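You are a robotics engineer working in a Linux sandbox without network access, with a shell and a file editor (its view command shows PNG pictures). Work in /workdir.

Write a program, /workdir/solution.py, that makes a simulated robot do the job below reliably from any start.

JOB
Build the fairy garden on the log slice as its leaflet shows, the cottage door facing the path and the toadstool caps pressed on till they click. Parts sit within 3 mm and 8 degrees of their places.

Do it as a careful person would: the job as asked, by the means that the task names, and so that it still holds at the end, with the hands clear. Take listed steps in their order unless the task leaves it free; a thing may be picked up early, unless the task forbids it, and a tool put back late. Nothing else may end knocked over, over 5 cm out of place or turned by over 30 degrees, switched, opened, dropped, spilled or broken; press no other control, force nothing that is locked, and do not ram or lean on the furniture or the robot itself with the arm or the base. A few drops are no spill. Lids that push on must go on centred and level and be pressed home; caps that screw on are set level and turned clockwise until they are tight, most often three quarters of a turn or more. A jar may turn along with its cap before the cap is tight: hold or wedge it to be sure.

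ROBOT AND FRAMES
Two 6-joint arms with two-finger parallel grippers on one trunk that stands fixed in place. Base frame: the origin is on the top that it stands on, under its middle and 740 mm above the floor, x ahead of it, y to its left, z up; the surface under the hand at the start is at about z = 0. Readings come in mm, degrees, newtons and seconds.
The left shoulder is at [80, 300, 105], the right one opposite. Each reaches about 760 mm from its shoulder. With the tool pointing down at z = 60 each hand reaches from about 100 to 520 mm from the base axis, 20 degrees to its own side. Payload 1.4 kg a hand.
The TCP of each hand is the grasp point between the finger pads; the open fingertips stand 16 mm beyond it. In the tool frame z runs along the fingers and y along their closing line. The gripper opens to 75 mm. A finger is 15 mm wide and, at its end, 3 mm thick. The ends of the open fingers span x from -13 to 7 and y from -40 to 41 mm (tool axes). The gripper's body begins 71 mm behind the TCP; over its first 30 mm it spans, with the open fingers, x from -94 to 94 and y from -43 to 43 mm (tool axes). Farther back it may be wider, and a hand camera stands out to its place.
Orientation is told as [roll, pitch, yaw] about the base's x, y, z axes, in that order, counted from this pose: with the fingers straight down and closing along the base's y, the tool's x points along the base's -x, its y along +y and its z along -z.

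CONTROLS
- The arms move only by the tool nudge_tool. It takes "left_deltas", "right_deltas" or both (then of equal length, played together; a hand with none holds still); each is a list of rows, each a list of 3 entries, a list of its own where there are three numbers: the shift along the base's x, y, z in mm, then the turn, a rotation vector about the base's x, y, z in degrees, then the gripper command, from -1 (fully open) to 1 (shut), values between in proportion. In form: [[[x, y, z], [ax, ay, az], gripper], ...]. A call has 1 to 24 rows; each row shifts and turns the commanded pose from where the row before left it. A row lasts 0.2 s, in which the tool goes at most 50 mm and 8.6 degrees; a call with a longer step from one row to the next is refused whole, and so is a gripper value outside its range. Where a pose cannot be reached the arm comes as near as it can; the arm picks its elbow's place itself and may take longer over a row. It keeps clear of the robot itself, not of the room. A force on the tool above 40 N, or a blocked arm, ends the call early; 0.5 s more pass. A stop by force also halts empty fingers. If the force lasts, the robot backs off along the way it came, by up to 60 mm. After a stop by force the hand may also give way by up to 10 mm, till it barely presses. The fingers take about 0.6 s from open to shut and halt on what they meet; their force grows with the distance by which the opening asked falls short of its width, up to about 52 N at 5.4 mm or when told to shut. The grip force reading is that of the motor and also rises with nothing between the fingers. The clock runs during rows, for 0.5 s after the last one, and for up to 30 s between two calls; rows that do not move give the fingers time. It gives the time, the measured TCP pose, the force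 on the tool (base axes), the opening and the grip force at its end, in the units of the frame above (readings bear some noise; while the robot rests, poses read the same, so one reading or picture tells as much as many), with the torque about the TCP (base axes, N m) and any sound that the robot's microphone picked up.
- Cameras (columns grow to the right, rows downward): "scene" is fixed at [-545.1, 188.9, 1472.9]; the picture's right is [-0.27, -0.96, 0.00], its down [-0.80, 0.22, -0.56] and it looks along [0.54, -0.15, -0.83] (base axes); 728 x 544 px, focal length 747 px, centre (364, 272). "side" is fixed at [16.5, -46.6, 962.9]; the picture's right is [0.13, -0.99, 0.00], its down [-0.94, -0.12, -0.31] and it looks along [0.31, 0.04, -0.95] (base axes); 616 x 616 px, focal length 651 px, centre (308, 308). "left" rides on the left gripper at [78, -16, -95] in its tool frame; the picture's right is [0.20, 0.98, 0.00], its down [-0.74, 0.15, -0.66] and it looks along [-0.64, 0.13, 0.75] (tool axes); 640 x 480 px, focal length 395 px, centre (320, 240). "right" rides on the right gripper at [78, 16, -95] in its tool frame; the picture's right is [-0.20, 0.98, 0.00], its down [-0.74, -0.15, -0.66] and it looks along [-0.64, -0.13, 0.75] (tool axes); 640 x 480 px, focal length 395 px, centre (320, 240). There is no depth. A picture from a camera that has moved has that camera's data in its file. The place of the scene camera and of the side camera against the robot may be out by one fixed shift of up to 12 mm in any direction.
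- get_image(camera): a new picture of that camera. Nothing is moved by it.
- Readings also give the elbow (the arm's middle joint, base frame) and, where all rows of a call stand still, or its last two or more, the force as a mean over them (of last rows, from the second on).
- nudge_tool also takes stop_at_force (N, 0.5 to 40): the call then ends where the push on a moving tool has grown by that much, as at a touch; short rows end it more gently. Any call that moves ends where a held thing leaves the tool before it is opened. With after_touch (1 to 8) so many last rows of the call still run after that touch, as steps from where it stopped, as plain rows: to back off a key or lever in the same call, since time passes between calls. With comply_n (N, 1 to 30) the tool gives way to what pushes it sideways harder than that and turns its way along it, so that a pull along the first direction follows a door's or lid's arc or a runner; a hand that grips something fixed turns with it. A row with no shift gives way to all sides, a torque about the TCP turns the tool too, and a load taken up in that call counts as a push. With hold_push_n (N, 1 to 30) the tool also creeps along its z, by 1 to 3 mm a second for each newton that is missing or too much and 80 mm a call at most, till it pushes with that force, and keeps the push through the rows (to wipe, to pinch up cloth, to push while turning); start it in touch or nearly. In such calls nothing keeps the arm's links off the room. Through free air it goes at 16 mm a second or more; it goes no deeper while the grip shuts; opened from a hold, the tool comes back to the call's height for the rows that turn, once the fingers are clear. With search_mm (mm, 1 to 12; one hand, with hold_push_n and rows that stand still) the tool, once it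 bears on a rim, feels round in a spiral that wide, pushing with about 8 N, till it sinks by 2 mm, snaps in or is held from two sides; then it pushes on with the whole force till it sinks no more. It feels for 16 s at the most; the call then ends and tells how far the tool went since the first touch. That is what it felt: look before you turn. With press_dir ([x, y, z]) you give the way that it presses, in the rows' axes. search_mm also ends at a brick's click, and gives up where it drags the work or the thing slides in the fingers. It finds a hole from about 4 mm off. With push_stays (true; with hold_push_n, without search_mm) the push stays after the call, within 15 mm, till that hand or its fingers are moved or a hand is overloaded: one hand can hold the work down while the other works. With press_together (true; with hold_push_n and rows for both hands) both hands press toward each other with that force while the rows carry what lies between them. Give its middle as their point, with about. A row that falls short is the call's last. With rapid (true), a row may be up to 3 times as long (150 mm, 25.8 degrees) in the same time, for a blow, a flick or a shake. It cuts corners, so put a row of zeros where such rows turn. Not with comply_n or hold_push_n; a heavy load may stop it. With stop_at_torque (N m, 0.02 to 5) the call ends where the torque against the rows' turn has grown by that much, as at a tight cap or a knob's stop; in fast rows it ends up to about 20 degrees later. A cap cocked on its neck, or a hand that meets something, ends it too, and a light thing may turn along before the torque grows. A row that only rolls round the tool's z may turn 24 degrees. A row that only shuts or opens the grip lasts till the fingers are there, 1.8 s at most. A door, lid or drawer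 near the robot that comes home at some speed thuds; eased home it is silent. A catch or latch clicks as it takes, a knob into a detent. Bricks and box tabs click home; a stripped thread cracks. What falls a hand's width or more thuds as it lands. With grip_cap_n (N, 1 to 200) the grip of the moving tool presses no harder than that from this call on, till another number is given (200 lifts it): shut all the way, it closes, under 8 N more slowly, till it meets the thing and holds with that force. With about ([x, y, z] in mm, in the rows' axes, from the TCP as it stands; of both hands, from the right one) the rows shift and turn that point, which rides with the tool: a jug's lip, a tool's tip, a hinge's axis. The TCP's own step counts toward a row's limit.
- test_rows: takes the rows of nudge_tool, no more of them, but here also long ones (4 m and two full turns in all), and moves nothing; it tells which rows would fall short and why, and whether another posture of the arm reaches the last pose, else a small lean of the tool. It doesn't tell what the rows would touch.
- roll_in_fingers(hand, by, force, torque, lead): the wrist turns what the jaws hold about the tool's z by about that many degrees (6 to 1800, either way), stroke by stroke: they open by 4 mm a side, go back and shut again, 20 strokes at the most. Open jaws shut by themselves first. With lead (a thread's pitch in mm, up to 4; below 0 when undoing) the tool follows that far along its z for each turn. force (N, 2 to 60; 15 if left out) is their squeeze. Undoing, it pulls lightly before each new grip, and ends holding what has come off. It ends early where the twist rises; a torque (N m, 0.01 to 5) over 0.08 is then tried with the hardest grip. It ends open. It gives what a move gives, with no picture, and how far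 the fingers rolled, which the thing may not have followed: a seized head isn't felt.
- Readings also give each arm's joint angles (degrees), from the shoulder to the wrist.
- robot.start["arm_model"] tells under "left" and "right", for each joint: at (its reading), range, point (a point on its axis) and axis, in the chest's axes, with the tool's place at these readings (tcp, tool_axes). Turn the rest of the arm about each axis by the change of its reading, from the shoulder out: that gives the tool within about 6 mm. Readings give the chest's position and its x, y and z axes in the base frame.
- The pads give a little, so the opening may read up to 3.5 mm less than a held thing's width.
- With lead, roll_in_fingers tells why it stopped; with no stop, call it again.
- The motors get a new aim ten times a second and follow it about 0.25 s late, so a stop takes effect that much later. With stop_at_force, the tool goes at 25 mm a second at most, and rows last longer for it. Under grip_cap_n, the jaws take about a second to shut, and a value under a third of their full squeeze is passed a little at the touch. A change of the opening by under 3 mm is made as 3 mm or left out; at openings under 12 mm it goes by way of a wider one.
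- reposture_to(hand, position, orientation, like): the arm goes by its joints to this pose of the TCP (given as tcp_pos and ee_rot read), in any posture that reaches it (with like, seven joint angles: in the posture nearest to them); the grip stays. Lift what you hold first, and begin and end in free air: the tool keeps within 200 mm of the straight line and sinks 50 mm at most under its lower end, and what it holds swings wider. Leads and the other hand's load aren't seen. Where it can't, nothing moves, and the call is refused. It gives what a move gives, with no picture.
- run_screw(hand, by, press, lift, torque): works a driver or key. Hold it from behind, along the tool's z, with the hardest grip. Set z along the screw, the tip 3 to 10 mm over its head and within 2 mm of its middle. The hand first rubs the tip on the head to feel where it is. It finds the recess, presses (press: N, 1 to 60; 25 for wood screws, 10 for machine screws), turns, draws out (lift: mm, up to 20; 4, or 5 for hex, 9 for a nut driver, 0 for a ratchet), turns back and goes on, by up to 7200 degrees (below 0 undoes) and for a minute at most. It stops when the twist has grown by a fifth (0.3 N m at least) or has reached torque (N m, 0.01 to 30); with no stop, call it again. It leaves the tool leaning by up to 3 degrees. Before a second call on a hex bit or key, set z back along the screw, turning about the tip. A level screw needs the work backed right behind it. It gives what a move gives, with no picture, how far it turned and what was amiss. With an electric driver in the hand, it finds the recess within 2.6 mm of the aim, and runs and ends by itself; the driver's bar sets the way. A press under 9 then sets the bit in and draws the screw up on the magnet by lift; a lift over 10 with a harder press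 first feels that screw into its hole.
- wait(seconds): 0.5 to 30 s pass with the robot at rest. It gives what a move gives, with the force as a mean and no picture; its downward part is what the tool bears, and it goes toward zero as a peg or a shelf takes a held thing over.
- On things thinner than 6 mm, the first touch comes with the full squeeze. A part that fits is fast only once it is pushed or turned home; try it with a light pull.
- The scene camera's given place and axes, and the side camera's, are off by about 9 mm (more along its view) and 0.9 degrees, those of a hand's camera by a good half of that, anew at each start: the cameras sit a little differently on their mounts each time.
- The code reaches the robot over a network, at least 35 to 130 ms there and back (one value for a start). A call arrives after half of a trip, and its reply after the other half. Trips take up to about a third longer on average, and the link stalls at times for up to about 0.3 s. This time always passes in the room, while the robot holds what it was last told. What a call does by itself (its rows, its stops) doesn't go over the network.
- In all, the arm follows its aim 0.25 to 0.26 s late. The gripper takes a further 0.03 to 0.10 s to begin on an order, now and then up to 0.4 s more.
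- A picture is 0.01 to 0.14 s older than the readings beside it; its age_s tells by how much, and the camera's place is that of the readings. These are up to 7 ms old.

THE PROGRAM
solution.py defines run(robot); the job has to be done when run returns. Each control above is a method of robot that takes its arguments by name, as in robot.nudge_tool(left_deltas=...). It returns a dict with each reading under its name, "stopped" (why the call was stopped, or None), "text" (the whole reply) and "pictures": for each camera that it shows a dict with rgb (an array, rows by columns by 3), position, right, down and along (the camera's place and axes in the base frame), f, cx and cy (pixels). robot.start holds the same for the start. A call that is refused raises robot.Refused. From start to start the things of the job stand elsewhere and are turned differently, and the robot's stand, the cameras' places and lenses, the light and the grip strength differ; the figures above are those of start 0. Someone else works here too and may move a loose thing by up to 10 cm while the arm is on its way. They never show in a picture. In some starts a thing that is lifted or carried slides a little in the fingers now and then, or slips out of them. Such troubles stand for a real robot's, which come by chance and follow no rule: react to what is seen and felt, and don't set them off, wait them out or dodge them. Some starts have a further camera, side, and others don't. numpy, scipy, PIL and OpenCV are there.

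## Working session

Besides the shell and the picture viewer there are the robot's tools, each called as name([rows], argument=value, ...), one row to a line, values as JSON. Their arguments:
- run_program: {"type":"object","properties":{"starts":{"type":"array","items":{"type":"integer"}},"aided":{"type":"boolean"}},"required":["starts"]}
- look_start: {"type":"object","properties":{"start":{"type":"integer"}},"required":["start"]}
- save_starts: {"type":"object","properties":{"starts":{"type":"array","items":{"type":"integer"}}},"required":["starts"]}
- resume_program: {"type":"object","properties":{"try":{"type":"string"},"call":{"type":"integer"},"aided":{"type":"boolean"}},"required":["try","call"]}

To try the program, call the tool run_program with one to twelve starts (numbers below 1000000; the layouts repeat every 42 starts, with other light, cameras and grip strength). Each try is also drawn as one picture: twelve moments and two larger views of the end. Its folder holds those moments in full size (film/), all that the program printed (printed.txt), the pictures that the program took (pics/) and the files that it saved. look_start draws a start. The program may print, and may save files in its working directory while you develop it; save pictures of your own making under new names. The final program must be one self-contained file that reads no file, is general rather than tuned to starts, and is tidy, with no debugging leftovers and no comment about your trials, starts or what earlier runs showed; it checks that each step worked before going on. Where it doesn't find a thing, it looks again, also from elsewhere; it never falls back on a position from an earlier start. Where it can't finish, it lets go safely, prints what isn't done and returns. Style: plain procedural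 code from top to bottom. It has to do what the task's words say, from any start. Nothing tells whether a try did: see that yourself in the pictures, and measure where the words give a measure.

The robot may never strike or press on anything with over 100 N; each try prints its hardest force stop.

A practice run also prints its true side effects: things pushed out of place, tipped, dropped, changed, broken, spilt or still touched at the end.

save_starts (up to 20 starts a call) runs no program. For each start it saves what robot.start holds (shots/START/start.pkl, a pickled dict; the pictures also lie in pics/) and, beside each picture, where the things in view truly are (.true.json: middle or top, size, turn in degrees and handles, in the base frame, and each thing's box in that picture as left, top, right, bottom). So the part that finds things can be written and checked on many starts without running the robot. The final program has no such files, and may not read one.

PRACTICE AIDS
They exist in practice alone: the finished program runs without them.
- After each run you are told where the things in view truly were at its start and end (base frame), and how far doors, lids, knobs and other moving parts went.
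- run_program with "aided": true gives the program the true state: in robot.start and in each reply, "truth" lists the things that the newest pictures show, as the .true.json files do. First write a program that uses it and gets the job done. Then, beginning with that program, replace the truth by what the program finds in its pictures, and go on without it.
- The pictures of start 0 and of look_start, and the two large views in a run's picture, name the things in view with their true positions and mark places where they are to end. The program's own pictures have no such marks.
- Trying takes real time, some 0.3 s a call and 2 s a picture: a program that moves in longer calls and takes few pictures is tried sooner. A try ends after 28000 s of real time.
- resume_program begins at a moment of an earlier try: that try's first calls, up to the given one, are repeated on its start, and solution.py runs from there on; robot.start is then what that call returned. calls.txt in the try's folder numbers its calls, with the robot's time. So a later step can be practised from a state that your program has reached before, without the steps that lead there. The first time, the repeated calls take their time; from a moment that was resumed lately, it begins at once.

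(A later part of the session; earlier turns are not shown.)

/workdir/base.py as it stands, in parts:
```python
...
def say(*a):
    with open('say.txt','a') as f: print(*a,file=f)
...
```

run_program(starts=[6], aided=true)

```text
start 6: the program ran to its end; ended at 639 s after 668 calls; force stops 1, the hardest at 40 N; side effects: none; picture: runs/009_start6/film.png
truly, at the start (base frame, mm): log slice middle [332.0, 40.0, 23.0], turned -90.0 degrees; fairy cottage middle [148.0, -33.0, 30.0], turned 111.0 degrees; cottage roof middle [147.0, -140.0, 19.0], turned -141.0 degrees; chimney pot middle [405.0, 189.0, 17.0], turned 147.0 degrees; toy lantern middle [201.0, 399.0, 49.0], turned -99.0 degrees; toadstool stem middle [460.0, 222.0, 24.0], turned 151.0 degrees; toadstool stem middle [461.0, 377.0, 24.0], turned 143.0 degrees; toadstool stem middle [395.0, 372.0, 24.0], turned 49.0 degrees; picket fence middle [314.0, -177.0, 31.0], turned -71.0 degrees; picket fence middle [356.0, -163.0, 31.0], turned -71.0 degrees; rose arch middle [398.0, -149.0, 50.0], turned -71.0 degrees; toadstool cap middle [289.0, 246.0, 10.0], turned -138.0 degrees; toadstool cap middle [418.0, 281.0, 10.0], turned -66.0 degrees; toadstool cap middle [156.0, 172.0, 10.0], turned -96.0 degrees; fence holder middle [356.0, -163.0, 10.0], turned -71.0 degrees; peg holder middle [188.0, 316.0, 10.0], turned -99.0 degrees
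truly, at the end (base frame, mm): log slice middle [332.0, 40.0, 23.0], turned -90.0 degrees; fairy cottage middle [148.0, -33.0, 30.0], turned 111.0 degrees; cottage roof middle [389.0, 40.0, 49.0], turned -90.0 degrees; chimney pot middle [407.0, 36.0, 75.0], turned 80.0 degrees; toy lantern middle [326.0, -16.0, 67.0], turned 175.0 degrees; toadstool stem middle [392.0, 110.0, 51.0], turned 133.0 degrees; toadstool stem middle [328.0, 130.0, 53.0], turned 87.0 degrees; toadstool stem middle [357.0, -4.0, 46.0], turned 57.0 degrees; picket fence middle [273.0, -26.0, 49.0], turned -63.0 degrees; picket fence middle [356.0, -163.0, 31.0], turned -72.0 degrees; rose arch middle [244.0, 40.0, 68.0], turned -90.0 degrees; toadstool cap middle [393.0, 110.0, 77.0], turned -156.0 degrees; toadstool cap middle [356.0, 113.0, 48.0], turned -93.0 degrees; toadstool cap middle [156.0, 172.0, 10.0], turned -96.0 degrees; peg holder middle [188.0, 316.0, 10.0], turned -99.0 degrees; fence holder middle [356.0, -163.0, 10.0], turned -72.0 degrees
STOP stopped in row 1 (left hand): the force on the tool passed its limit at 40 N (the readings are from after the stop); the commanded pose is now the measured one
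```

```bash
cd /workdir; ls runs; cat runs/009_start6/say.txt | cut -c1-170 | head -150
```

```text
002_start1
005_start23
006_start4
006_start6
007_start4
008_start6
009_start6
no way fairy cottage
===== cottage roof 0 20 [384.60296133  38.93771043 119.        ]
lin 4 [-0.2 -0.1  0.9] [ 0.4 -0.   0. ] [0.3, 0.3, 1.1] None
lin 4 [-1.  -0.4 -0. ] [-0.1 -0.2 -0.1] [0.7, -0.6, -0.6] None
gripped 21.4 [143.7, -139.3, 31.4] [1.2, -19.4, 41.1] F [-0.7, 0.2, -0.1] w 53.6 59.0 q [63.0, -26.8, 0.0, 146.2, 42.2, 96.0, 20.8] None
lin 0 [-0.9 -0.5 -1.1] [-0.2  0.2  0.2] [1.1, 0.5, -0.8] None
lin 5 [ 0.4 -0.1 -0.6] [-0.1  0.1 -0.1] [-2.9, -2.6, -1.7] None
   [0.5 0.4 3. ] [0.3, 0.1, 1.1] [0.01, -0.02, -0.04] None [] None
   [-0.1 -0.  -2.4] [0.2, 1.3, -1.0] [0.01, 0.04, -0.03] None [] None
   [-0.   1.  -2.2] [3.0, 2.8, 1.1] [0.01, 0.01, 0.0] None [] None
   [-0.1  0.  -5.1] [3.2, 2.1, 1.0] [-0.04, 0.05, -0.03] None [] None
   [ 0.6 -0.6 -8.1] [1.0, 0.4, 0.1] [-0.01, 0.01, 0.02] None [] None
   [ 0.4 -0.4 -9.6] [0.8, 0.8, -1.3] [-0.03, 0.02, 0.02] None [] None
   [  0.2  -1.6 -10.8] [0.2, 1.3, 0.7] [0.02, -0.01, 0.02] None [] None
   [  0.4  -0.6 -11. ] [-0.3, -0.4, -0.8] [-0.03, 0.0, 0.02] None [] None
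   [  0.1  -0.7 -12.6] [1.7, 1.3, 0.1] [-0.04, -0.01, -0.03] None [] None
   [ -0.3   0.  -14.7] [2.1, 2.4, 1.0] [-0.06, -0.01, 0.0] None [] None
   [  1.1  -1.3 -16.3] [-1.8, -1.2, -1.4] [-0.01, -0.01, -0.02] None [] None
   [  0.5   0.1 -16.3] [3.8, 2.4, 0.5] [-0.03, 0.01, -0.03] None [] None
   [  1.2  -0.  -18.5] [-1.0, -0.2, -0.9] [0.0, 0.03, -0.02] None [] None
   [  0.4  -0.5 -20.1] [1.9, 0.9, 1.8] [0.03, 0.01, 0.03] None [] None
   [  0.3  -0.5 -22.2] [0.6, 1.5, -0.2] [-0.03, 0.03, -0.03] None [] None
   [  0.2  -0.7 -23.3] [1.4, 1.1, 0.4] [-0.02, 0.01, 0.0] None [] None
   [  0.3  -0.7 -24.2] [0.3, 1.1, -0.4] [0.0, 0.0, 0.01] None [] None
   [  0.2  -0.4 -26.4] [-0.4, -0.4, -0.9] [-0.02, 0.01, 0.01] None [] None
   [  0.4  -1.1 -28.9] [1.4, 1.3, -0.6] [-0.01, -0.01, 0.0] None [] None
   [  0.   -0.9 -30.1] [1.2, 0.1, -0.3] [0.02, 0.0, -0.01] None [] None
   [  0.2  -0.8 -31.6] [0.6, 1.2, -0.1] [-0.03, 0.04, -0.02] None [] None
   [ -0.2  -0.8 -33.3] [0.6, 1.2, -0.3] [0.05, 0.0, -0.02] None [] None
   [  0.6  -0.6 -33.5] [1.4, 0.5, 0.4] [-0.02, 0.0, 0.0] None [] None
   [  0.1  -0.6 -35.2] [-0.2, 0.0, -1.1] [-0.01, -0.02, -0.01] None [] None
   [  0.6  -0.9 -36.9] [0.2, 0.9, -0.6] [-0.01, 0.03, 0.0] None [] None
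   [  0.9  -1.  -39.1] [1.2, 1.1, -0.9] [-0.01, -0.03, -0.02] None [] None
   [  0.6  -1.1 -40.5] [0.8, 2.1, 0.7] [-0.06, -0.05, 0.01] None [] None
   [  0.1  -1.1 -41.9] [0.4, 1.8, -0.4] [-0.01, 0.01, 0.01] None [] None
   [  0.2  -0.6 -43.8] [1.0, 0.3, -0.6] [-0.01, 0.03, -0.03] None [] None
   [ -0.4   0.  -44.6] [1.0, 2.3, 0.2] [0.0, 0.0, 0.03] None [] None
open 60.1 [385.1, 40.4, 76.6] [0.6, -21.3, 92.4] F [-0.1, 0.3, 0.0] w 67.6 0.0 q [44.4, 39.7, 0.0, 61.5, 64.6, 73.9, -46.1] None
lin 0 [1.  0.3 3.7] [ 0.5 -0.7  0.2] [0.1, -0.5, -0.5] None
[('log slice', [332.0, 40.0, 23.0], -90.0, 0, [0.0, 45.0]), ('cottage roof', [389.0, 40.0, 49.0], -90.0, 0, [30.0, 68.0])]
===== chimney pot 0 20 [384.60296133  38.93771043 151.        ]
lin 4 [ 0.2 -0.   0.1] [ 0.1 -0.1 -0. ] [1.5, -0.3, -0.1] None
lin 4 [0.8 0.7 0.3] [0.1 0.1 0.1] [-1.3, 1.0, -0.6] None
gripped 82.7 [405.7, 186.9, 33.0] [1.6, -21.3, -21.7] F [-0.6, 0.7, -1.0] w 15.4 58.0 q [18.7, 13.4, 0.0, 111.0, 34.2, 90.5, -2.8] None
lin 0 [-0.2  0.9 -2.7] [0.2 0.4 0.1] [0.2, -0.3, -0.2] None
lin 5 [0.3 0.5 0.3] [ 0.2  0.1 -0.1] [-0.4, 1.1, 0.7] None
   [0.2 0.3 3. ] [0.6, -0.4, 0.2] [0.0, 0.01, -0.01] None [] None
   [0.5 0.4 1.1] [0.1, -0.1, 1.0] [0.0, -0.01, 0.01] None [] None
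   [ 0.3  0.1 -1.1] [-0.9, -0.2, 0.0] [0.02, 0.01, 0.02] None [] None
   [ 0.2  1.  -3.9] [-1.4, 0.6, -1.8] [0.02, -0.01, -0.01] None [] None
   [-0.4  0.3 -5.4] [0.0, -0.5, 0.6] [0.04, 0.02, 0.01] None [] None
   [-0.3 -0.3 -6.4] [2.6, -1.2, 0.4] [0.05, 0.02, -0.04] None [] None
   [ 0.1  0.2 -9.6] [0.9, -0.4, 0.5] [0.03, -0.07, 0.03] None [] None
   [  0.3   0.4 -10.7] [1.4, -0.6, 2.0] [0.02, 0.06, -0.03] None [] None
   [  0.1  -0.2 -11.8] [-0.2, -1.1, 0.2] [0.01, 0.01, 0.0] None [] None
   [  0.3  -0.3 -14. ] [0.7, -0.2, 0.2] [0.01, 0.0, 0.02] None [] None
   [ -0.2  -0.2 -15.2] [0.9, 0.3, 0.1] [0.01, 0.01, 0.0] None [] None
   [  0.1  -0.1 -18.4] [0.5, -0.7, -0.2] [0.02, 0.03, 0.01] None [] None
   [  0.6   0.4 -19.5] [0.9, -0.3, 0.1] [0.05, -0.01, 0.01] None [] None
   [  0.5   0.1 -20.4] [0.6, -1.4, 0.3] [-0.01, 0.03, -0.01] None [] None
   [  0.9   0.4 -22.2] [0.2, -1.1, 0.9] [0.0, 0.03, -0.01] None [] None
   [  0.3  -0.5 -23.3] [0.3, 0.1, 0.4] [0.04, 0.04, -0.01] None [] None
   [  0.3   0.2 -24.4] [0.8, -0.8, 0.4] [-0.02, 0.01, 0.0] None [] None
   [  0.    0.3 -25.6] [-0.1, -0.4, 0.8] [-0.01, 0.05, -0.01] None [] None
   [  0.2  -0.1 -25.9] [1.3, -1.6, 0.8] [0.01, -0.01, -0.02] None [] None
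   [  0.2  -0.2 -28.8] [0.6, -0.3, 0.5] [-0.03, 0.02, 0.03] None [] None
   [  0.4  -0.1 -29.1] [1.1, -1.4, 0.9] [-0.01, 0.01, -0.03] None [] None
   [  0.7   0.2 -29.9] [0.0, 0.3, -0.3] [0.01, 0.0, 0.03] None [] None
   [  1.1  -0.4 -31.9] [0.7, -0.5, 0.4] [0.01, 0.0, 0.03] None [] None
   [  1.6   0.6 -33.7] [1.3, -0.8, 1.5] [0.01, -0.01, -0.01] None [] None
   [  0.9  -0.3 -34.8] [0.8, 0.5, 0.9] [0.01, -0.01, -0.02] None [] None
   [  0.9   0.  -36.9] [1.0, -0.4, 0.3] [0.0, 0.0, 0.05] None [] None
   [  0.7  -0.2 -38.8] [0.3, 0.0, 0.1] [-0.01, 0.01, -0.01] None [] None
   [  0.7   0.2 -40.3] [1.0, 0.2, 0.1] [0.01, -0.04, -0.01] None [] None
   [  0.6  -0.5 -41.3] [1.5, -0.1, 0.1] [0.02, 0.03, 0.01] None [] None
   [ -0.7   0.  -43.4] [0.5, 0.4, -0.2] [0.0, 0.01, 0.02] None [] None
open 119.5 [385.9, 34.9, 110.8] [1.3, -21.2, -42.8] F [-0.3, -0.2, 0.1] w 29.6 0.0 q [39.5, 22.7, 0.0, 80.6, 55.5, 90.1, -3.1] None
lin 0 [ 0.8 -0.4  1.1] [-0.2 -0.4 -0.1] [-0.3, 0.9, -1.4] None
[('log slice', [332.0, 40.0, 23.0], -90.0, 0, [0.0, 45.0]), ('chimney pot', [407.0, 36.0, 75.0], 80.0, 92, [63.0, 88.0])]
===== toadstool stem 0 10 [392.81836419 109.45945996  76.        ]
lin 4 [ 0.1  0.9 -1. ] [0.  0.1 0.1] [-0.1, 0.1, -0.7] None
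lin 4 [-0.2 -0.4 -1.8] [-0.1  0.1  0. ] [-2.2, -0.3, -1.9] None
gripped 137.6 [459.4, 221.8, 36.4] [1.1, -11.1, -14.9] F [-0.6, -0.4, 0.8] w 14.5 58.7 q [11.6, 31.1, 0.0, 84.1, 53.6, 90.5, -3.2] None
lin 0 [ 0.5  0.4 -0.2] [0.2 0.3 0.1] [-2.2, 1.0, 0.4] None
lin 5 [ 0.7 -0.9  2.2] [ 0.1 -0.2  0.1] [-0.5, 0.3, -0.6] None
   [ 0.7 -1.5  4.4] [1.2, -0.6, 1.4] [-0.02, -0.01, -0.01] None [] None
   [-0.1 -0.3  0.9] [1.1, -0.1, 0.2] [0.01, -0.02, -0.01] None [] None
   [-0.5 -0.5  0. ] [-0.4, -0.1, 1.1] [-0.01, -0.03, -0.05] None [] None
   [-0.3 -1.2 -0.8] [2.7, -0.8, 0.1] [0.0, -0.02, 0.0] None [] None
   [-0.4 -1.  -2.3] [0.5, 0.1, 0.3] [-0.02, 0.02, -0.03] None [] None
   [ 0.2 -0.5 -3. ] [-0.4, -0.1, 0.6] [0.02, 0.01, -0.01] None [] None
   [-0.9 -0.  -4.3] [0.6, -0.2, 0.1] [0.0, -0.01, 0.01] None [] None
   [-1.1  0.4 -6.3] [0.1, -1.1, 0.6] [0.01, 0.02, 0.01] None [] None
   [-0.9  0.5 -6.7] [-1.1, 0.2, 0.9] [0.0, 0.02, 0.02] None [] None
   [-1.3  0.1 -8.3] [0.7, 1.0, 1.2] [-0.02, 0.01, 0.03] None [] None
   [-1.4 -0.1 -9.6] [0.6, -0.1, 0.2] [0.04, -0.03, 0.0] None [] None
   [ -1.5  -0.4 -10.8] [0.1, -0.5, 0.6] [0.03, 0.02, -0.01] None [] None
   [ -1.2  -0.2 -13.1] [0.3, 0.4, 2.5] [0.04, 0.04, 0.02] None [] None
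   [ -1.    0.2 -13.2] [0.0, -0.2, 2.0] [0.02, 0.02, 0.01] None [] None
   [ -1.1   0.  -13.3] [1.0, -0.3, 4.3] [0.03, 0.02, 0.0] None [] None
   [ -1.3  -0.3 -13.5] [0.6, 0.3, 5.5] [0.05, 0.03, 0.0] None [] None
   [ -1.1   0.3 -13.4] [-0.2, -0.4, 3.9] [0.08, 0.05, 0.01] None [] None
   [ -1.2   0.2 -13.4] [0.0, 0.5, 5.6] [0.03, 0.07, 0.02] None [] None
   [ -1.5   0.6 -13.4] [-0.7, 0.4, 5.3] [0.07, 0.03, 0.01] None [] None
   [ -1.8   0.3 -13.3] [0.4, 0.1, 5.8] [0.03, 0.07, 0.0] None [] None
   [ -1.7   0.5 -13.6] [-0.4, 0.3, 8.7] [0.05, 0.1, -0.02] None [] None
   [ -1.5   0.9 -13.5] [1.5, 0.4, 7.6] [0.09, 0.13, -0.01] None [] None
   [ -2.   -0.  -14.1] [1.2, 0.4, 9.0] [0.05, 0.14, -0.01] None [] None
   [ -1.6   0.8 -13.9] [-0.9, 0.0, 8.5] [0.06, 0.08, 0.02] None [] None
   [ -1.8   0.4 -13.9] [-0.3, -0.2, 10.2] [0.07, 0.14, 0.02] None [] None
   [ -1.7   0.6 -14. ] [0.1, 0.0, 11.7] [0.07, 0.09, 0.02] None [] None
   [ -1.8   0.4 -14. ] [0.0, 0.6, 12.1] [0.08, 0.13, -0.01] None [] None
   [ -1.7   0.6 -14. ] [-0.8, 0.6, 11.8] [0.08, 0.14, -0.01] None [] None
   [ -1.9   0.4 -14.2] [0.1, -0.4, 13.8] [0.07, 0.1, 0.01] None [] None
   [ -2.   -0.  -14.6] [0.8, 0.1, 14.2] [0.08, 0.18, 0.02] None [] None
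open 174.1 [393.9, 104.9, 55.5] [0.7, -12.8, -33.7] F [0.1, 0.0, 10.3] w 28.4 0.0 q [30.6, 24.2, 0.0, 90.1, 52.8, 90.0, -3.0] None
lin 0 [ -0.8   0.1 -21. ] [ 0.7  1.  -0.2] [-2.0, 1.6, 0.3] None
[('log slice', [332.0, 40.0, 23.0], -90.0, 0, [0.0, 45.0]), ('toadstool stem', [392.0, 110.0, 51.0], 133.0, 0, [27.0, 74.0]), ('toadstool stem', [461.0, 377.0, 24.0], 143
===== toadstool stem 1 10 [339.08111095 123.61882484  76.        ]
lin 4 [ 0.7 -0.3  0.3] [-0.1 -0.1  0.1] [-0.6, -1.2, 0.1] None
lin 4 [-0.2 -0.1  0.3] [ 0.2  0.  -0.3] [2.0, -0.1, 0.0] None
gripped 192.7 [458.7, 379.8, 37.5] [1.6, -11.1, 6.7] F [-0.8, -0.3, 0.3] w 14.5 59.3 q [-10.5, 30.9, 0.0, 84.2, 53.6, 90.9, -3.8] None
lin 0 [-0.5 -0.1 -2.7] [-0.2  0.3  0.2] [0.1, -0.9, -0.1] None
lin 5 [ 0.4 -0.1  0.7] [ 0.  -0.1  0.2] [1.4, -0.8, 0.3] None
   [ 0.7 -0.5  2.9] [-0.5, -0.6, -0.3] [-0.02, 0.02, 0.03] None [] None
   [ 0.9 -0.6  1.1] [-0.7, -0.4, 0.5] [-0.02, -0.01, 0.02] None [] None
   [ 1.3 -0.8  0. ] [-0.4, 0.6, 0.3] [0.02, 0.01, -0.01] None [] None
   [ 0.8 -0.6 -1.2] [-1.4, 0.7, 0.8] [-0.01, 0.01, 0.02] None [] None
   [ 0.8 -0.6 -1.2] [0.2, 0.6, 3.3] [-0.04, 0.01, 0.0] None [] None
   [ 0.8 -0.7 -1.3] [-0.7, -1.1, 4.1] [-0.01, 0.03, 0.0] None [] None
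   [ 0.8 -0.7 -1.4] [0.1, -0.1, 3.4] [0.0, 0.03, -0.03] None [] None
   [ 0.8 -0.7 -1.5] [0.4, 0.7, 5.2] [0.03, 0.03, -0.01] None [] None
   [ 0.8 -0.7 -1.5] [0.9, -0.9, 5.4] [0.0, 0.05, 0.0] None [] None
   [ 0.7 -0.7 -1.6] [1.2, 0.2, 8.1] [-0.02, 0.05, -0.03] None [] None
   [ 0.7 -0.8 -1.7] [-0.2, 0.1, 7.3] [0.02, 0.04, -0.03] None [] None
   [ 0.7 -0.8 -1.8] [0.1, 0.7, 8.9] [0.0, 0.07, 0.02] None [] None
   [ 0.4 -0.4 -2.1] [-0.5, -0.1, 7.8] [0.05, 0.08, -0.02] None [] None
   [ 0.7  0.  -2.2] [-0.9, 0.2, 8.9] [0.0, -0.04, -0.07] None [] None
   [ 0.7  0.  -2.3] [-0.7, 0.9, 9.8] [0.01, 0.0, -0.04] None [] None
   [ 0.5 -0.3 -2.3] [-0.1, 0.2, 12.5] [0.01, 0.06, 0.02] None [] None
   [ 0.6 -0.2 -2.4] [-1.5, -0.1, 11.8] [0.0, 0.0, 0.02] None [] None
   [ 0.5 -0.3 -2.6] [-0.7, 0.0, 12.7] [0.03, 0.04, -0.04] None [] None
   [ 0.5 -0.2 -2.7] [-1.8, 0.9, 14.6] [-0.01, 0.03, 0.0] None [] None
   [ 0.4 -0.3 -2.7] [-1.2, 0.2, 15.0] [0.05, 0.04, -0.04] None [] None
   [ 0.2 -0.5 -2.8] [-1.0, 0.4, 15.4] [0.04, 0.07, -0.01] None [] None
open 223.9 [341.1, 119.2, 56.0] [0.6, -11.4, -35.7] F [0.5, -0.2, 5.4] w 28.4 0.1 q [33.1, 14.2, 0.0, 103.5, 50.9, 90.1, -2.6] None
lin 0 [-0.4  0.7 -9.8] [0.2 0.2 0.2] [-0.3, 0.0, -0.1] None
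[('log slice', [332.0, 40.0, 23.0], -90.0, 0, [0.0, 45.0]), ('toadstool stem', [392.0, 110.0, 51.0], 133.0, 0, [27.0, 74.0]), ('toadstool stem', [317.0, 133.0, 46.0], 61.
===== toadstool stem 2 10 [384.70219078 -37.16229058  76.        ]
lin 3 [-0.4  0.1  0.3] [-0.1  0.1  0.1] [-1.7, -0.6, -0.9] None
```

```bash
cd /workdir && cat > t.py <<'E'
import re
L=open('runs/009_start6/say.txt').read().split('=====')
for b in L[5:]:
    ls=b.strip().split('\n'); print('==',ls[0])
    st=[l for l in ls if l.startswith('   [')]
    for l in ls:
        if l.startswith('gripped') or l.startswith('no way'): print(l[:120])
    print(' | '.join(re.sub(r'\s+',' ',l.split(']')[0]).strip()+'] '+l.split(']')[1].split(',')[-1]+(' '+l.split('None')[1] if 'None [] None' not in l and 'None' in l else '') for l in st[::2]))
    print([l for l in st if 'None [] None' not in l])
    print([l[70:400] for l in ls if l.startswith('[(')])
E
python t.py; for r in 006_start4 006_start6 008_start6 009_start6; do tail -1 runs/$r/calls.txt|cut -c1-100; ls -l --time-style=full-iso runs/$r/printed.txt; done
```

```text
== toadstool stem 2 10 [384.70219078 -37.16229058  76.        ]
gripped 239.3 [392.7, 374.4, 37.3] [1.7, -11.3, 8.1] F [0.3, 0.7, -0.1] w 14.5 59.1 q [-11.7, 16.8, 0.0, 104.6, 47.3, 91
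[0. 0.7 2.5]  -0.3 | [ 0.1 0.2 -0.1]  0.1 | [ 0.1 1.2 -2.1]  0.3 | [-0.5 1.9 -4.6]  1.2 | [ -0.4 1.8 -10.8]  0.2 | [ -0.4 2.2 -11.7]  -0.4 | [ -1.1 1.6 -11.8]  2.1 | [ -0.6 2.1 -12.]  2.8 | [ -0.9 1.9 -12.1]  4.5 | [ -1.6 1.5 -12.8]  2.1 | [ -1.4 1.9 -13.]  6.5 | [ -0.9 2.5 -12.9]  6.3 | [ -1.1 2.6 -12.9]  5.9 | [ -1.1 2.6 -13.2]  7.3 | [ -1.3 2.6 -13.2]  9.7
[]
["l stem', [392.0, 110.0, 51.0], 133.0, 0, [27.0, 74.0]), ('toadstool stem', [317.0, 133.0, 46.0], 61.0, 93, [33.0, 59.0]), ('toadstool stem', [384.0, -36.0, 51.0], -13.0, 0, [27.0, 74.0])]"]
== toadstool cap 0 10 [392.81836419 109.45945996  93.        ]
gripped 294.3 [288.6, 244.9, 18.7] [0.9, -11.4, -17.2] F [-0.1, 0.4, 0.0] w 31.0 58.9 q [14.3, -4.0, 0.0, 132.5, 40.2, 9
[ 0.1 -0.2 2.8]  -0.1 | [ 0.4 -0.5 1.6]  0.3 | [-0.9 -0.2 -3.3]  -0.3 | [-0.3 -0.2 -5.1]  -0.4 | [ 0.5 -0.5 -6.8]  0.7 | [-0.8 -0.1 -7.7]  5.0 | [-0.7 0.1 -7.7]  4.5 | [-0.8 0.1 -7.9]  6.7 | [-0.4 0.4 -8.2]  7.2 | [-0.8 -0.1 -8.4]  8.7 | [-0.6 0.2 -8.6]  9.3 | [-0.9 -0.4 -9.1]  12.2 | [-1.1 0.1 -9.1]  10.4 | [-1. 0. -9.4]  12.0 | [-1.1 0. -9.7]  12.4
[]
["l cap', [392.0, 110.0, 77.0], -153.0, 0, [67.0, 86.0]), ('toadstool cap', [418.0, 281.0, 10.0], -66.0, 0, [0.0, 19.0]), ('toadstool cap', [156.0, 172.0, 10.0], -96.0, 0, [0.0, 19.0])]"]
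== toadstool cap 1 10 [339.08111095 123.61882484  93.        ]
gripped 347.0 [416.6, 281.4, 17.5] [1.2, -11.4, -6.8] F [0.5, -0.4, 0.1] w 31.0 58.8 q [3.6, 21.4, 0.0, 103.0, 44.1, 90.
[-0.2 -0.2 2.5]  -0.2 | [-0.1 -0.5 0.2]  0.6 | [ 0.5 -0.8 -2.3]  -0.1 | [ 0.1 -0.5 -5.2]  1.2 | [ 0.1 -0.3 -7.6]  -0.1 | [ 0.2 -0.3 -9.6]  -0.7 | [ -0.2 -0.4 -13.3]  0.3 | [ 0.3 0.3 -15.4]  0.9 | [ 1.1 -0.2 -18.1]  -0.3 | [ 0.9 -0.2 -21.]  -0.4 | [ 2.8 -1.4 -21.5]  2.0 | [ 6.7 -3.9 -23.8]  2.3 | [ 7.4 -4.7 -24.1]  2.3 | [ 9.4 -6.1 -25.3]  3.1 | [ 11.9 -7.5 -28.3]  2.3
[]
["l cap', [393.0, 110.0, 77.0], -156.0, 0, [67.0, 86.0]), ('toadstool cap', [356.0, 113.0, 48.0], -93.0, 0, [38.0, 57.0]), ('toadstool cap', [156.0, 172.0, 10.0], -96.0, 0, [0.0, 19.0])]"]
== toadstool cap 2 10 [384.70219078 -37.16229058  93.        ]
gripped 401.3 [155.9, 163.2, 74.0] [0.4, -12.0, -56.5] F [0.7, 0.1, 0.6] w 0.0 41.6 q [55.5, -24.8, 0.0, 134.6, 58.2, 90
[0.9 0.5 4.9]  -0.5 | [ 0.2 -0.3 -1.5]  0.3 | [ 1.1 0.6 -1.4]  1.5 | [ 1. 0.6 -1.5]  2.0 | [ 0.9 0.6 -1.6]  2.6 | [ 1. 0.8 -1.5]  5.1 | [ 0.9 0.8 -2.3]  4.6 | [ 0.7 0.7 -2.5]  5.5 | [ 0.6 0.6 -2.7]  6.2 | [ 0.9 0.6 -3.]  7.4 | [ 0.9 0.6 -3.]  9.1 | [ 0.8 0.7 -3.3]  8.5 | [ 0.7 0.7 -3.5]  10.5 | [-0.3 0.1 -3.3]  10.6 | [ 0.2 0.9 -3.6]  11.7
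[]
["l cap', [393.0, 110.0, 77.0], -156.0, 0, [67.0, 86.0]), ('toadstool cap', [356.0, 113.0, 48.0], -93.0, 0, [38.0, 57.0]), ('toadstool cap', [156.0, 172.0, 10.0], -96.0, 0, [0.0, 19.0])]"]
== toy lantern 0 10 [327.04898116 -16.91315676 109.        ]
gripped 457.0 [196.7, 403.7, 81.8] [1.9, -11.2, 31.3] F [-0.2, -2.5, 0.0] w 14.2 58.8 q [-35.1, -23.2, 0.0, 131.9, 60.0,
[1. 0.3 1.7]  0.2 | [ 1. 0.6 -0.6]  0.1 | [-0.2 1.6 -2.1]  0.0 | [ 0.4 1.7 -6.6]  0.4 | [ 0.3 1.5 -9.5]  1.2 | [ 0.4 1.6 -10.6]  1.9 | [ 0.2 2. -10.9]  2.9 | [ 0. 2. -11.]  4.7 | [ 0.1 2.7 -10.9]  3.9 | [ -0.5 2.8 -11.]  5.2 | [ -0.7 2.1 -11.4]  7.5 | [ -0.6 2.7 -11.6]  9.5 | [ -0.8 2.9 -11.6]  9.1 | [ -0.7 2.9 -11.9]  10.4 | [ -0.9 3.1 -12.1]  11.0
[]
["ern', [326.0, -16.0, 67.0], 175.0, 0, [27.0, 107.0])]"]
== picket fence 0 10 [274.02442657 -26.70200811  77.        ]
gripped 515.6 [312.9, -175.9, 46.7] [1.3, -9.8, 21.0] F [-0.5, 0.6, 0.8] w 51.0 59.1 q [25.1, 5.1, 0.0, 116.4, 48.7, 89.
no way picket fence
[-0.1 1.6 3.9]  0.2 | [-0.3 1.4 1.2]  0.2 | [-0.8 0.7 -2.]  0.1 | [-0.9 0. -4.1]  0.3 | [-1.5 0.4 -6.7]  0.8 | [-0.8 -0.3 -9.]  0.6 | [ -1.2 -0.1 -11.6]  1.2 | [ -0.8 -0.3 -12.3]  3.5 | [ -1.1 -0.1 -12.4]  6.8 | [ -1.3 0.1 -12.6]  8.5 | [ -1.4 -0.3 -12.6]  9.6 | [ -1.5 -0.2 -12.8]  11.0 | [ -1.4 -0.3 -13.1]  11.5 | [ -1. -0.7 -13.3]  14.0
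[]
["ence', [273.0, -26.0, 49.0], -63.0, 0, [27.0, 71.0]), ('picket fence', [356.0, -163.0, 31.0], -72.0, 0, [9.0, 53.0])]"]
== rose arch 0 10 [245.20029746  39.77275839  99.        ]
gripped 568.2 [397.9, -148.4, 71.1] [1.5, -9.9, 21.0] F [0.2, -0.2, 0.8] w 51.0 58.9 q [23.4, 22.7, 0.0, 88.6, 58.7, 88.
[ 0.4 -0.6 2.2]  0.5 | [ 0. -0.3 -1.]  0.1 | [-0.2 0.1 -3.7]  -0.6 | [-0.2 0.3 -8.]  0.6 | [-0.1 0.1 -9.6]  0.1 | [ 0.1 0.1 -10.4]  2.1 | [ 0.1 -0.3 -10.5]  4.2 | [ -0.1 -0.2 -10.6]  7.1 | [ -0.4 -0.5 -10.7]  7.3 | [ -0.2 -0.7 -10.7]  7.8 | [ -0.2 -0.9 -10.6]  10.0 | [ -0.4 -1.5 -10.6]  10.6 | [ -0.8 -1.3 -10.8]  11.0 | [ -0.8 -1.6 -10.8]  14.1
[]
["h', [244.0, 40.0, 68.0], -90.0, 0, [27.0, 108.0])]"]
152 232.3 s nudge_tool
-rw-r--r-- 1 agent agent 11194 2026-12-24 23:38:58.792649968 +0000 runs/006_start4/printed.txt
153 224.3 s nudge_tool
-rw-r--r-- 1 agent agent 11189 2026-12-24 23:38:52.947571307 +0000 runs/006_start6/printed.txt
293 401.8 s nudge_tool
-rw-r--r-- 1 agent agent 0 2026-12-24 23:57:21.756189817 +0000 runs/008_start6/printed.txt
668 638.8 s get_image
-rw-r--r-- 1 agent agent 165 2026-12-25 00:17:49.450570140 +0000 runs/009_start6/printed.txt
```

View /workdir/runs/009_start6/film.png

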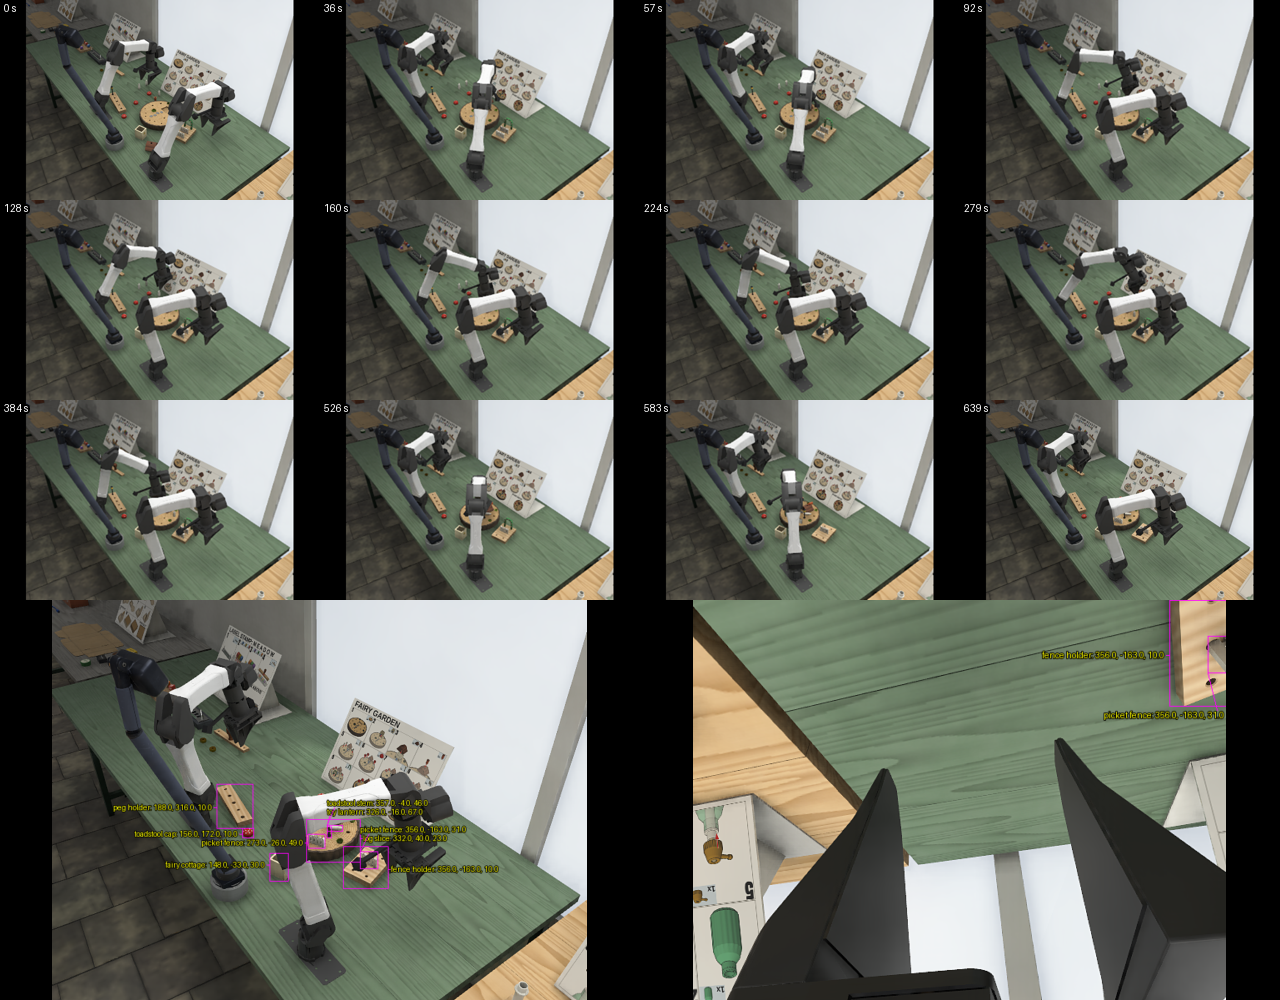

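```bash
cd /workdir && cat > t.py <<'E'
import pickle,numpy as np
from base import *
st,log=pickle.load(open('runs/009_start6/log.pkl','rb'))
for i,(n,k,r) in enumerate(log):
    if r['stopped']:
        for j in range(i-6,i+3):
            n,k,r=log[j]
            if n!='get_image': print(j,np.sum([x[0] for x in k['left_deltas']],0).round(1),len(k['left_deltas']),r['time_s'],r['left_tcp_pos'],r['left_ee_rot'],r['left_contact_force'],r['left_torque'],r['left_joint angles'],r['stopped'])
            else: print(j,'pic'); import cv2; cv2.imwrite('v/a%d.png'%(j>i),r['pictures']['left']['rgb'][...,::-1])
print(log[100][2]['text']); print(log[100][2].keys())
E
python t.py; ls runs/009_start6/film; ls -l --time-style=full-iso runs/009_start6/ runs/009_start6/pics | awk '{print $7,$9}' | sed -n '1,12p;30,140p' | awk 'NR%6==0 || NR<12'
```

```text
461 [ 0.   0.  -1.5] 1 434.2 [386.6, -42.6, 93.2] [0.5, -14.9, -49.7] [-0.1, 0.2, 11.7] [0.06, 0.03, 0.02] [46.6, 44.7, 0.0, 49.0, 71.5, 89.7, -3.0] None
462 [ 0.   0.  -1.5] 1 435.0 [385.8, -43.2, 93.4] [0.5, -14.9, -49.8] [-1.2, 1.9, 10.6] [0.02, 0.01, -0.01] [46.7, 44.6, 0.0, 49.2, 71.3, 89.7, -3.0] None
463 [ 0.   0.  -1.5] 1 435.8 [386.3, -42.4, 93.3] [0.5, -15.0, -49.7] [-0.9, -0.1, 12.4] [0.07, 0.07, 0.0] [46.6, 44.4, 0.0, 49.5, 71.1, 89.7, -3.0] None
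464 [ 0.   0.  -1.5] 1 436.5 [386.3, -42.4, 93.1] [0.5, -15.0, -49.7] [-2.2, 2.0, 11.7] [0.04, 0.07, -0.03] [46.6, 44.5, 0.0, 49.4, 71.1, 89.7, -3.0] None
465 [ 0.   0.  -1.5] 1 437.3 [386.3, -42.3, 93.2] [0.6, -15.2, -49.7] [-2.1, 0.4, 12.2] [0.06, 0.06, 0.02] [46.6, 44.0, 0.0, 50.2, 70.5, 89.7, -3.0] None
466 pic
467 [0. 0. 0.] 3 438.2 [389.6, -46.1, 83.0] [0.4, -14.9, -49.7] [0.3, -0.9, -0.1] [0.01, -0.01, 0.02] [46.5, 45.6, 0.0, 49.7, 69.8, 89.6, -3.0] stopped in row 1 (left hand): the force on the tool passed its limit at 40 N (the readings are from after the stop); the commanded pose is now the measured one
468 [-4.9  8.9 35. ] 4 439.5 [383.6, -38.2, 115.6] [-0.1, -11.2, -46.5] [-1.0, 1.4, -0.9] [-0.02, -0.02, 0.02] [46.2, 53.3, 0.0, 27.8, 87.7, 89.8, -0.3] None
469 pic
time_s: 103.6
left_tcp_pos: [386.6, 34.1, 138.9]
left_ee_rot: [1.3, -21.1, -42.8]
left_contact_force: [0.9, 0.3, 0.1]
left_torque: [0.01, 0.01, 0.0]
left_grip_width: 15.4
left_gripper_force: 59.4
left_joint angles: [39.5, 23.6, 0.0, 73.0, 62.4, 90.0, -3.1]
left_elbow: [157.0, 220.0, 347.2]
right_tcp_pos: [262.7, -381.5, 203.9]
right_ee_rot: [-0.3, -15.3, 0.0]
right_contact_force: [1.2, -0.4, -0.6]
right_torque: [-0.01, 0.01, 0.0]
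right_grip_width: 67.6
right_gripper_force: 0.0
right_joint angles: [-21.9, -13.0, 0.0, 97.0, 81.6, 84.6, -21.1]
right_elbow: [23.8, -285.0, 361.9]
left joints allow a turn about the tool's z of: [120.0, -120.0]
chest position: [-0.0, -0.0, 105.1]
chest axes: [[1.0, 0.0, 0.0], [0.0, 1.0, 0.0], [0.0, 0.0, 1.0]]
dict_keys(['stopped', 'text', 'time_s', 'left_tcp_pos', 'left_ee_rot', 'left_contact_force', 'left_torque', 'left_grip_width', 'left_gripper_force', 'left_joint angles', 'left_elbow', 'right_tcp_pos', 'right_ee_rot', 'right_contact_force', 'right_torque', 'right_grip_width', 'right_gripper_force', 'right_joint angles', 'right_elbow', "left joints allow a turn about the tool's z of", 'chest position', 'chest axes', 'truth', 'pictures'])
00_0s.png
01_36s.png
02_57s.png
03_92s.png
04_128s.png
05_160s.png
06_224s.png
07_279s.png
08_384s.png
09_526s.png
10_583s.png
11_639s.png
 
 
00:00:00.000000000 calls.txt
00:21:48.646446050 film
00:00:00.000000000 film.png
00:21:33.670445502 log.pkl
00:21:33.584879641 pics
00:17:49.450570140 printed.txt
00:21:11.238444682 say.txt
00:10:52.664530703 solution.py
 
 
00:00:00.000000000 093_left.png
00:00:00.000000000 145_left.png
00:00:00.000000000 175_left.png
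00:00:00.000000000 222_left.png
00:00:00.000000000 265_left.png
00:00:00.000000000 282_left.png
00:00:00.000000000 325_left.png
00:00:00.000000000 354_left.png
00:00:00.000000000 399_left.png
00:00:00.000000000 447_left.png
00:00:00.000000000 467_left.png
00:00:00.000000000 514_left.png
00:00:00.000000000 541_left.png
00:00:00.000000000 587_right.png
00:00:00.000000000 632_right.png
00:00:00.000000000 652_right.png
00:00:00.000000000 696_right.png
00:00:00.000000000 705_left.png
```

```bash
cd /workdir && cat > t.py <<'E'
import pickle,numpy as np
from base import *
st,log=pickle.load(open('runs/009_start6/log.pkl','rb'))
for i,(n,k,r) in enumerate(log):
    if n!='get_image' and 375<r['time_s']<404 and 'left_deltas' in k:
            print(i,np.sum([x[0] for x in k['left_deltas']],0).round(1),len(k['left_deltas']),r['time_s'],r['left_tcp_pos'],r['left_ee_rot'],r['left_contact_force'],r['left_joint angles'],[(a,b) for a,b in r.items() if 'reach' in a])
print({(a,str(b)[:150]) for n,k,r in log for a,b in r.items() if 'reach' in a or 'sound' in a})
E
python t.py
```

```text
395 [ 0.   0.  -1.5] 1 375.6 [342.7, 118.3, 72.6] [0.5, -12.6, -36.0] [0.7, -0.9, 2.0] [33.0, 12.8, 0.0, 101.5, 53.2, 89.8, -3.0] []
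396 [ 0.   0.  -1.5] 1 376.3 [345.5, 116.9, 71.8] [0.5, -13.4, -36.0] [1.4, -1.5, 2.6] [33.0, 12.8, 0.0, 101.6, 52.2, 89.8, -3.0] []
397 [ 0.   0.  -1.5] 1 377.1 [346.7, 115.8, 70.5] [0.5, -13.9, -36.0] [0.0, -0.8, 2.3] [33.0, 12.7, 0.0, 102.1, 51.3, 89.8, -3.0] []
398 [ 0.   0.  -1.5] 1 377.9 [346.8, 115.7, 70.4] [0.5, -13.9, -36.0] [0.9, -0.8, 1.7] [33.0, 12.7, 0.0, 102.1, 51.3, 89.8, -2.9] []
399 [ 0.   0.  -1.5] 1 378.6 [347.4, 115.0, 70.2] [0.5, -14.3, -36.1] [2.1, -0.8, 2.3] [33.1, 12.6, 0.0, 102.3, 50.8, 89.8, -2.9] []
400 [ 0.   0.  -1.5] 1 379.4 [348.4, 114.7, 69.7] [0.5, -14.5, -36.0] [0.8, 0.8, 2.3] [33.0, 12.6, 0.0, 102.4, 50.5, 89.8, -3.0] []
401 [ 0.   0.  -1.5] 1 380.1 [349.4, 113.6, 69.1] [0.6, -14.9, -36.1] [1.3, 0.4, 3.1] [33.0, 12.6, 0.0, 102.6, 49.9, 89.8, -2.9] []
402 [ 0.   0.  -1.5] 1 380.9 [351.0, 112.5, 67.2] [0.6, -15.4, -36.1] [0.2, 0.2, 1.5] [33.1, 12.6, 0.0, 103.0, 48.9, 89.8, -2.9] []
403 [ 0.   0.  -1.5] 1 381.6 [351.9, 112.1, 66.2] [0.6, -15.7, -36.1] [1.4, -0.4, 2.3] [33.1, 12.7, 0.0, 103.2, 48.4, 89.8, -2.9] []
404 [ 0.   0.  -1.5] 1 382.4 [353.0, 111.5, 64.9] [0.7, -15.9, -36.1] [1.1, -0.5, 2.0] [33.0, 12.8, 0.0, 103.5, 47.8, 89.8, -2.9] []
406 [0. 0. 0.] 3 383.8 [342.4, 118.3, 56.6] [0.6, -12.9, -36.1] [-0.2, 0.1, 0.6] [33.1, 13.2, 0.0, 104.6, 49.3, 89.9, -2.9] []
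407 [-1.8  1.8 62.4] 7 385.7 [337.3, 122.0, 116.3] [0.4, -10.3, -36.0] [-1.0, 0.1, -0.6] [33.0, 12.6, 0.0, 91.6, 65.5, 89.9, -2.9] []
409 [  5.   -1.4 100.4] 6 387.6 [342.4, 120.7, 216.7] [0.8, -16.2, -36.0] [-0.8, 0.0, -0.8] [32.8, 12.4, 0.0, 68.8, 82.5, 89.9, -3.0] []
410 [-183.3   44.4    2.1] 10 390.2 [161.2, 164.0, 218.9] [0.8, -22.2, -56.8] [-0.2, -0.5, 0.3] [53.8, -27.7, 0.0, 103.2, 82.3, 89.7, -2.7] []
411 [  -5.4    0.6 -153.6] 8 392.1 [156.2, 162.9, 75.2] [0.4, -12.3, -56.7] [-0.4, -0.6, 0.6] [55.4, -25.1, 0.0, 134.5, 58.3, 90.1, -1.2] [('left hand out of reach, approached as far as the arm can', "row 7 (row 7: the arm would meet the robot's body; short by 9.0 mm and 1.0 degrees)")]
412 [-0.4  1.7 -9.9] 1 392.9 [156.4, 163.1, 75.3] [0.4, -12.3, -56.7] [0.3, -0.9, 0.8] [55.4, -25.1, 0.0, 134.5, 58.3, 90.1, -1.3] [('left hand out of reach, approached as far as the arm can', "row 1 (row 1: the arm would meet the robot's body; short by 10.0 mm and 1.0 degrees)")]
413 [ -0.6   1.5 -10. ] 1 393.6 [156.4, 163.1, 75.3] [0.4, -12.3, -56.7] [0.3, -1.2, 0.5] [55.4, -25.1, 0.0, 134.5, 58.3, 90.1, -1.3] [('left hand out of reach, approached as far as the arm can', "row 1 (row 1: the arm would meet the robot's body; short by 10.0 mm and 1.0 degrees)")]
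414 [ -0.6   1.5 -10. ] 1 394.4 [156.4, 163.1, 75.2] [0.4, -12.3, -56.7] [0.6, 0.7, 0.1] [55.4, -25.1, 0.0, 134.5, 58.3, 90.1, -1.3] [('left hand out of reach, approached as far as the arm can', "row 1 (row 1: the arm would meet the robot's body; short by 10.0 mm and 1.0 degrees)")]
415 [-0.6  1.5 -9.9] 1 395.1 [156.3, 163.1, 75.2] [0.4, -12.3, -56.7] [-0.6, 0.7, 0.7] [55.4, -25.1, 0.0, 134.5, 58.3, 90.1, -1.3] [('left hand out of reach, approached as far as the arm can', "row 1 (row 1: the arm would meet the robot's body; short by 10.0 mm and 1.0 degrees)")]
416 [-0.5  1.5 -9.9] 1 395.9 [156.3, 163.1, 75.2] [0.4, -12.3, -56.7] [-0.2, -0.5, 0.1] [55.4, -25.1, 0.0, 134.5, 58.3, 90.1, -1.3] [('left hand out of reach, approached as far as the arm can', "row 1 (row 1: the arm would meet the robot's body; short by 10.0 mm and 1.0 degrees)")]
418 [ -1.4   1.2 -54.8] 6 396.7 [156.3, 163.1, 75.2] [0.4, -12.3, -56.7] [-1.2, -0.4, -0.5] [55.4, -25.1, 0.0, 134.5, 58.3, 90.1, -1.3] [('left hand out of reach, approached as far as the arm can', "row 1 (row 1: the arm would meet the robot's body; short by 9.0 mm and 0.0 degrees)")]
419 [ -1.4   1.2 -54.8] 6 397.4 [156.3, 163.1, 75.2] [0.4, -12.3, -56.7] [0.6, -0.3, 0.6] [55.4, -25.1, 0.0, 134.5, 58.3, 90.1, -1.3] [('left hand out of reach, approached as far as the arm can', "row 1 (row 1: the arm would meet the robot's body; short by 10.0 mm and 0.0 degrees)")]
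420 [ -1.4   1.2 -54.8] 6 398.2 [156.3, 163.1, 75.2] [0.4, -12.3, -56.7] [-0.1, -0.8, -0.3] [55.4, -25.1, 0.0, 134.5, 58.3, 90.1, -1.3] [('left hand out of reach, approached as far as the arm can', "row 1 (row 1: the arm would meet the robot's body; short by 8.0 mm and 0.0 degrees)")]
421 [ -1.4   1.2 -54.8] 6 399.0 [156.3, 163.2, 75.1] [0.4, -12.3, -56.7] [-0.4, 0.0, -0.6] [55.4, -25.1, 0.0, 134.5, 58.3, 90.1, -1.3] [('left hand out of reach, approached as far as the arm can', "row 1 (row 1: the arm would meet the robot's body; short by 10.0 mm and 0.0 degrees)")]
422 [ -1.4   1.1 -54.7] 6 399.7 [156.3, 163.2, 75.1] [0.4, -12.3, -56.7] [0.3, -0.4, 0.5] [55.4, -25.1, 0.0, 134.5, 58.3, 90.1, -1.3] [('left hand out of reach, approached as far as the arm can', "row 1 (row 1: the arm would meet the robot's body; short by 9.0 mm and 0.0 degrees)")]
423 [0. 0. 0.] 3 401.3 [155.9, 163.2, 74.0] [0.4, -12.0, -56.5] [0.7, 0.1, 0.6] [55.5, -24.8, 0.0, 134.6, 58.2, 90.2, -1.0] []
425 [-0.1  1.4 -8.7] 1 402.1 [155.9, 163.2, 74.0] [0.4, -12.0, -56.5] [0.8, -0.6, 0.0] [55.5, -24.8, 0.0, 134.6, 58.2, 90.2, -1.0] [('left hand out of reach, approached as far as the arm can', "row 1 (row 1: the arm would meet the robot's body; short by 9.0 mm and 1.0 degrees)")]
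{('left hand out of reach, approached as far as the arm can', "row 1 (row 1: the arm would meet the robot's body; short by 10.0 mm and 1.0 degrees)"), ('left hand out of reach, approached as far as the arm can', "row 1 (row 1: the arm would meet the robot's body; short by 8.0 mm and 0.0 degrees)"), ('left hand out of reach, approached as far as the arm can', "row 1 (row 1: the arm would meet the robot's body; short by 9.0 mm and 0.0 degrees)"), ('left hand out of reach, approached as far as the arm can', "row 1 (row 1: the arm would meet the robot's body; short by 10.0 mm and 0.0 degrees)"), ('left hand out of reach, approached as far as the arm can', "row 1 (row 1: the arm would meet the robot's body; short by 9.0 mm and 1.0 degrees)"), ('left hand out of reach, approached as far as the arm can', 'row 4 (row 4: joint 4 at its end (1 is at the shoulder); short by 5.0 mm and 1.0 degrees)'), ('left hand out of reach, approached as far as the arm can', "row 7 (row 7: the arm would meet the robot's body; short by 9.0 mm and 1.0 degrees)")}
```

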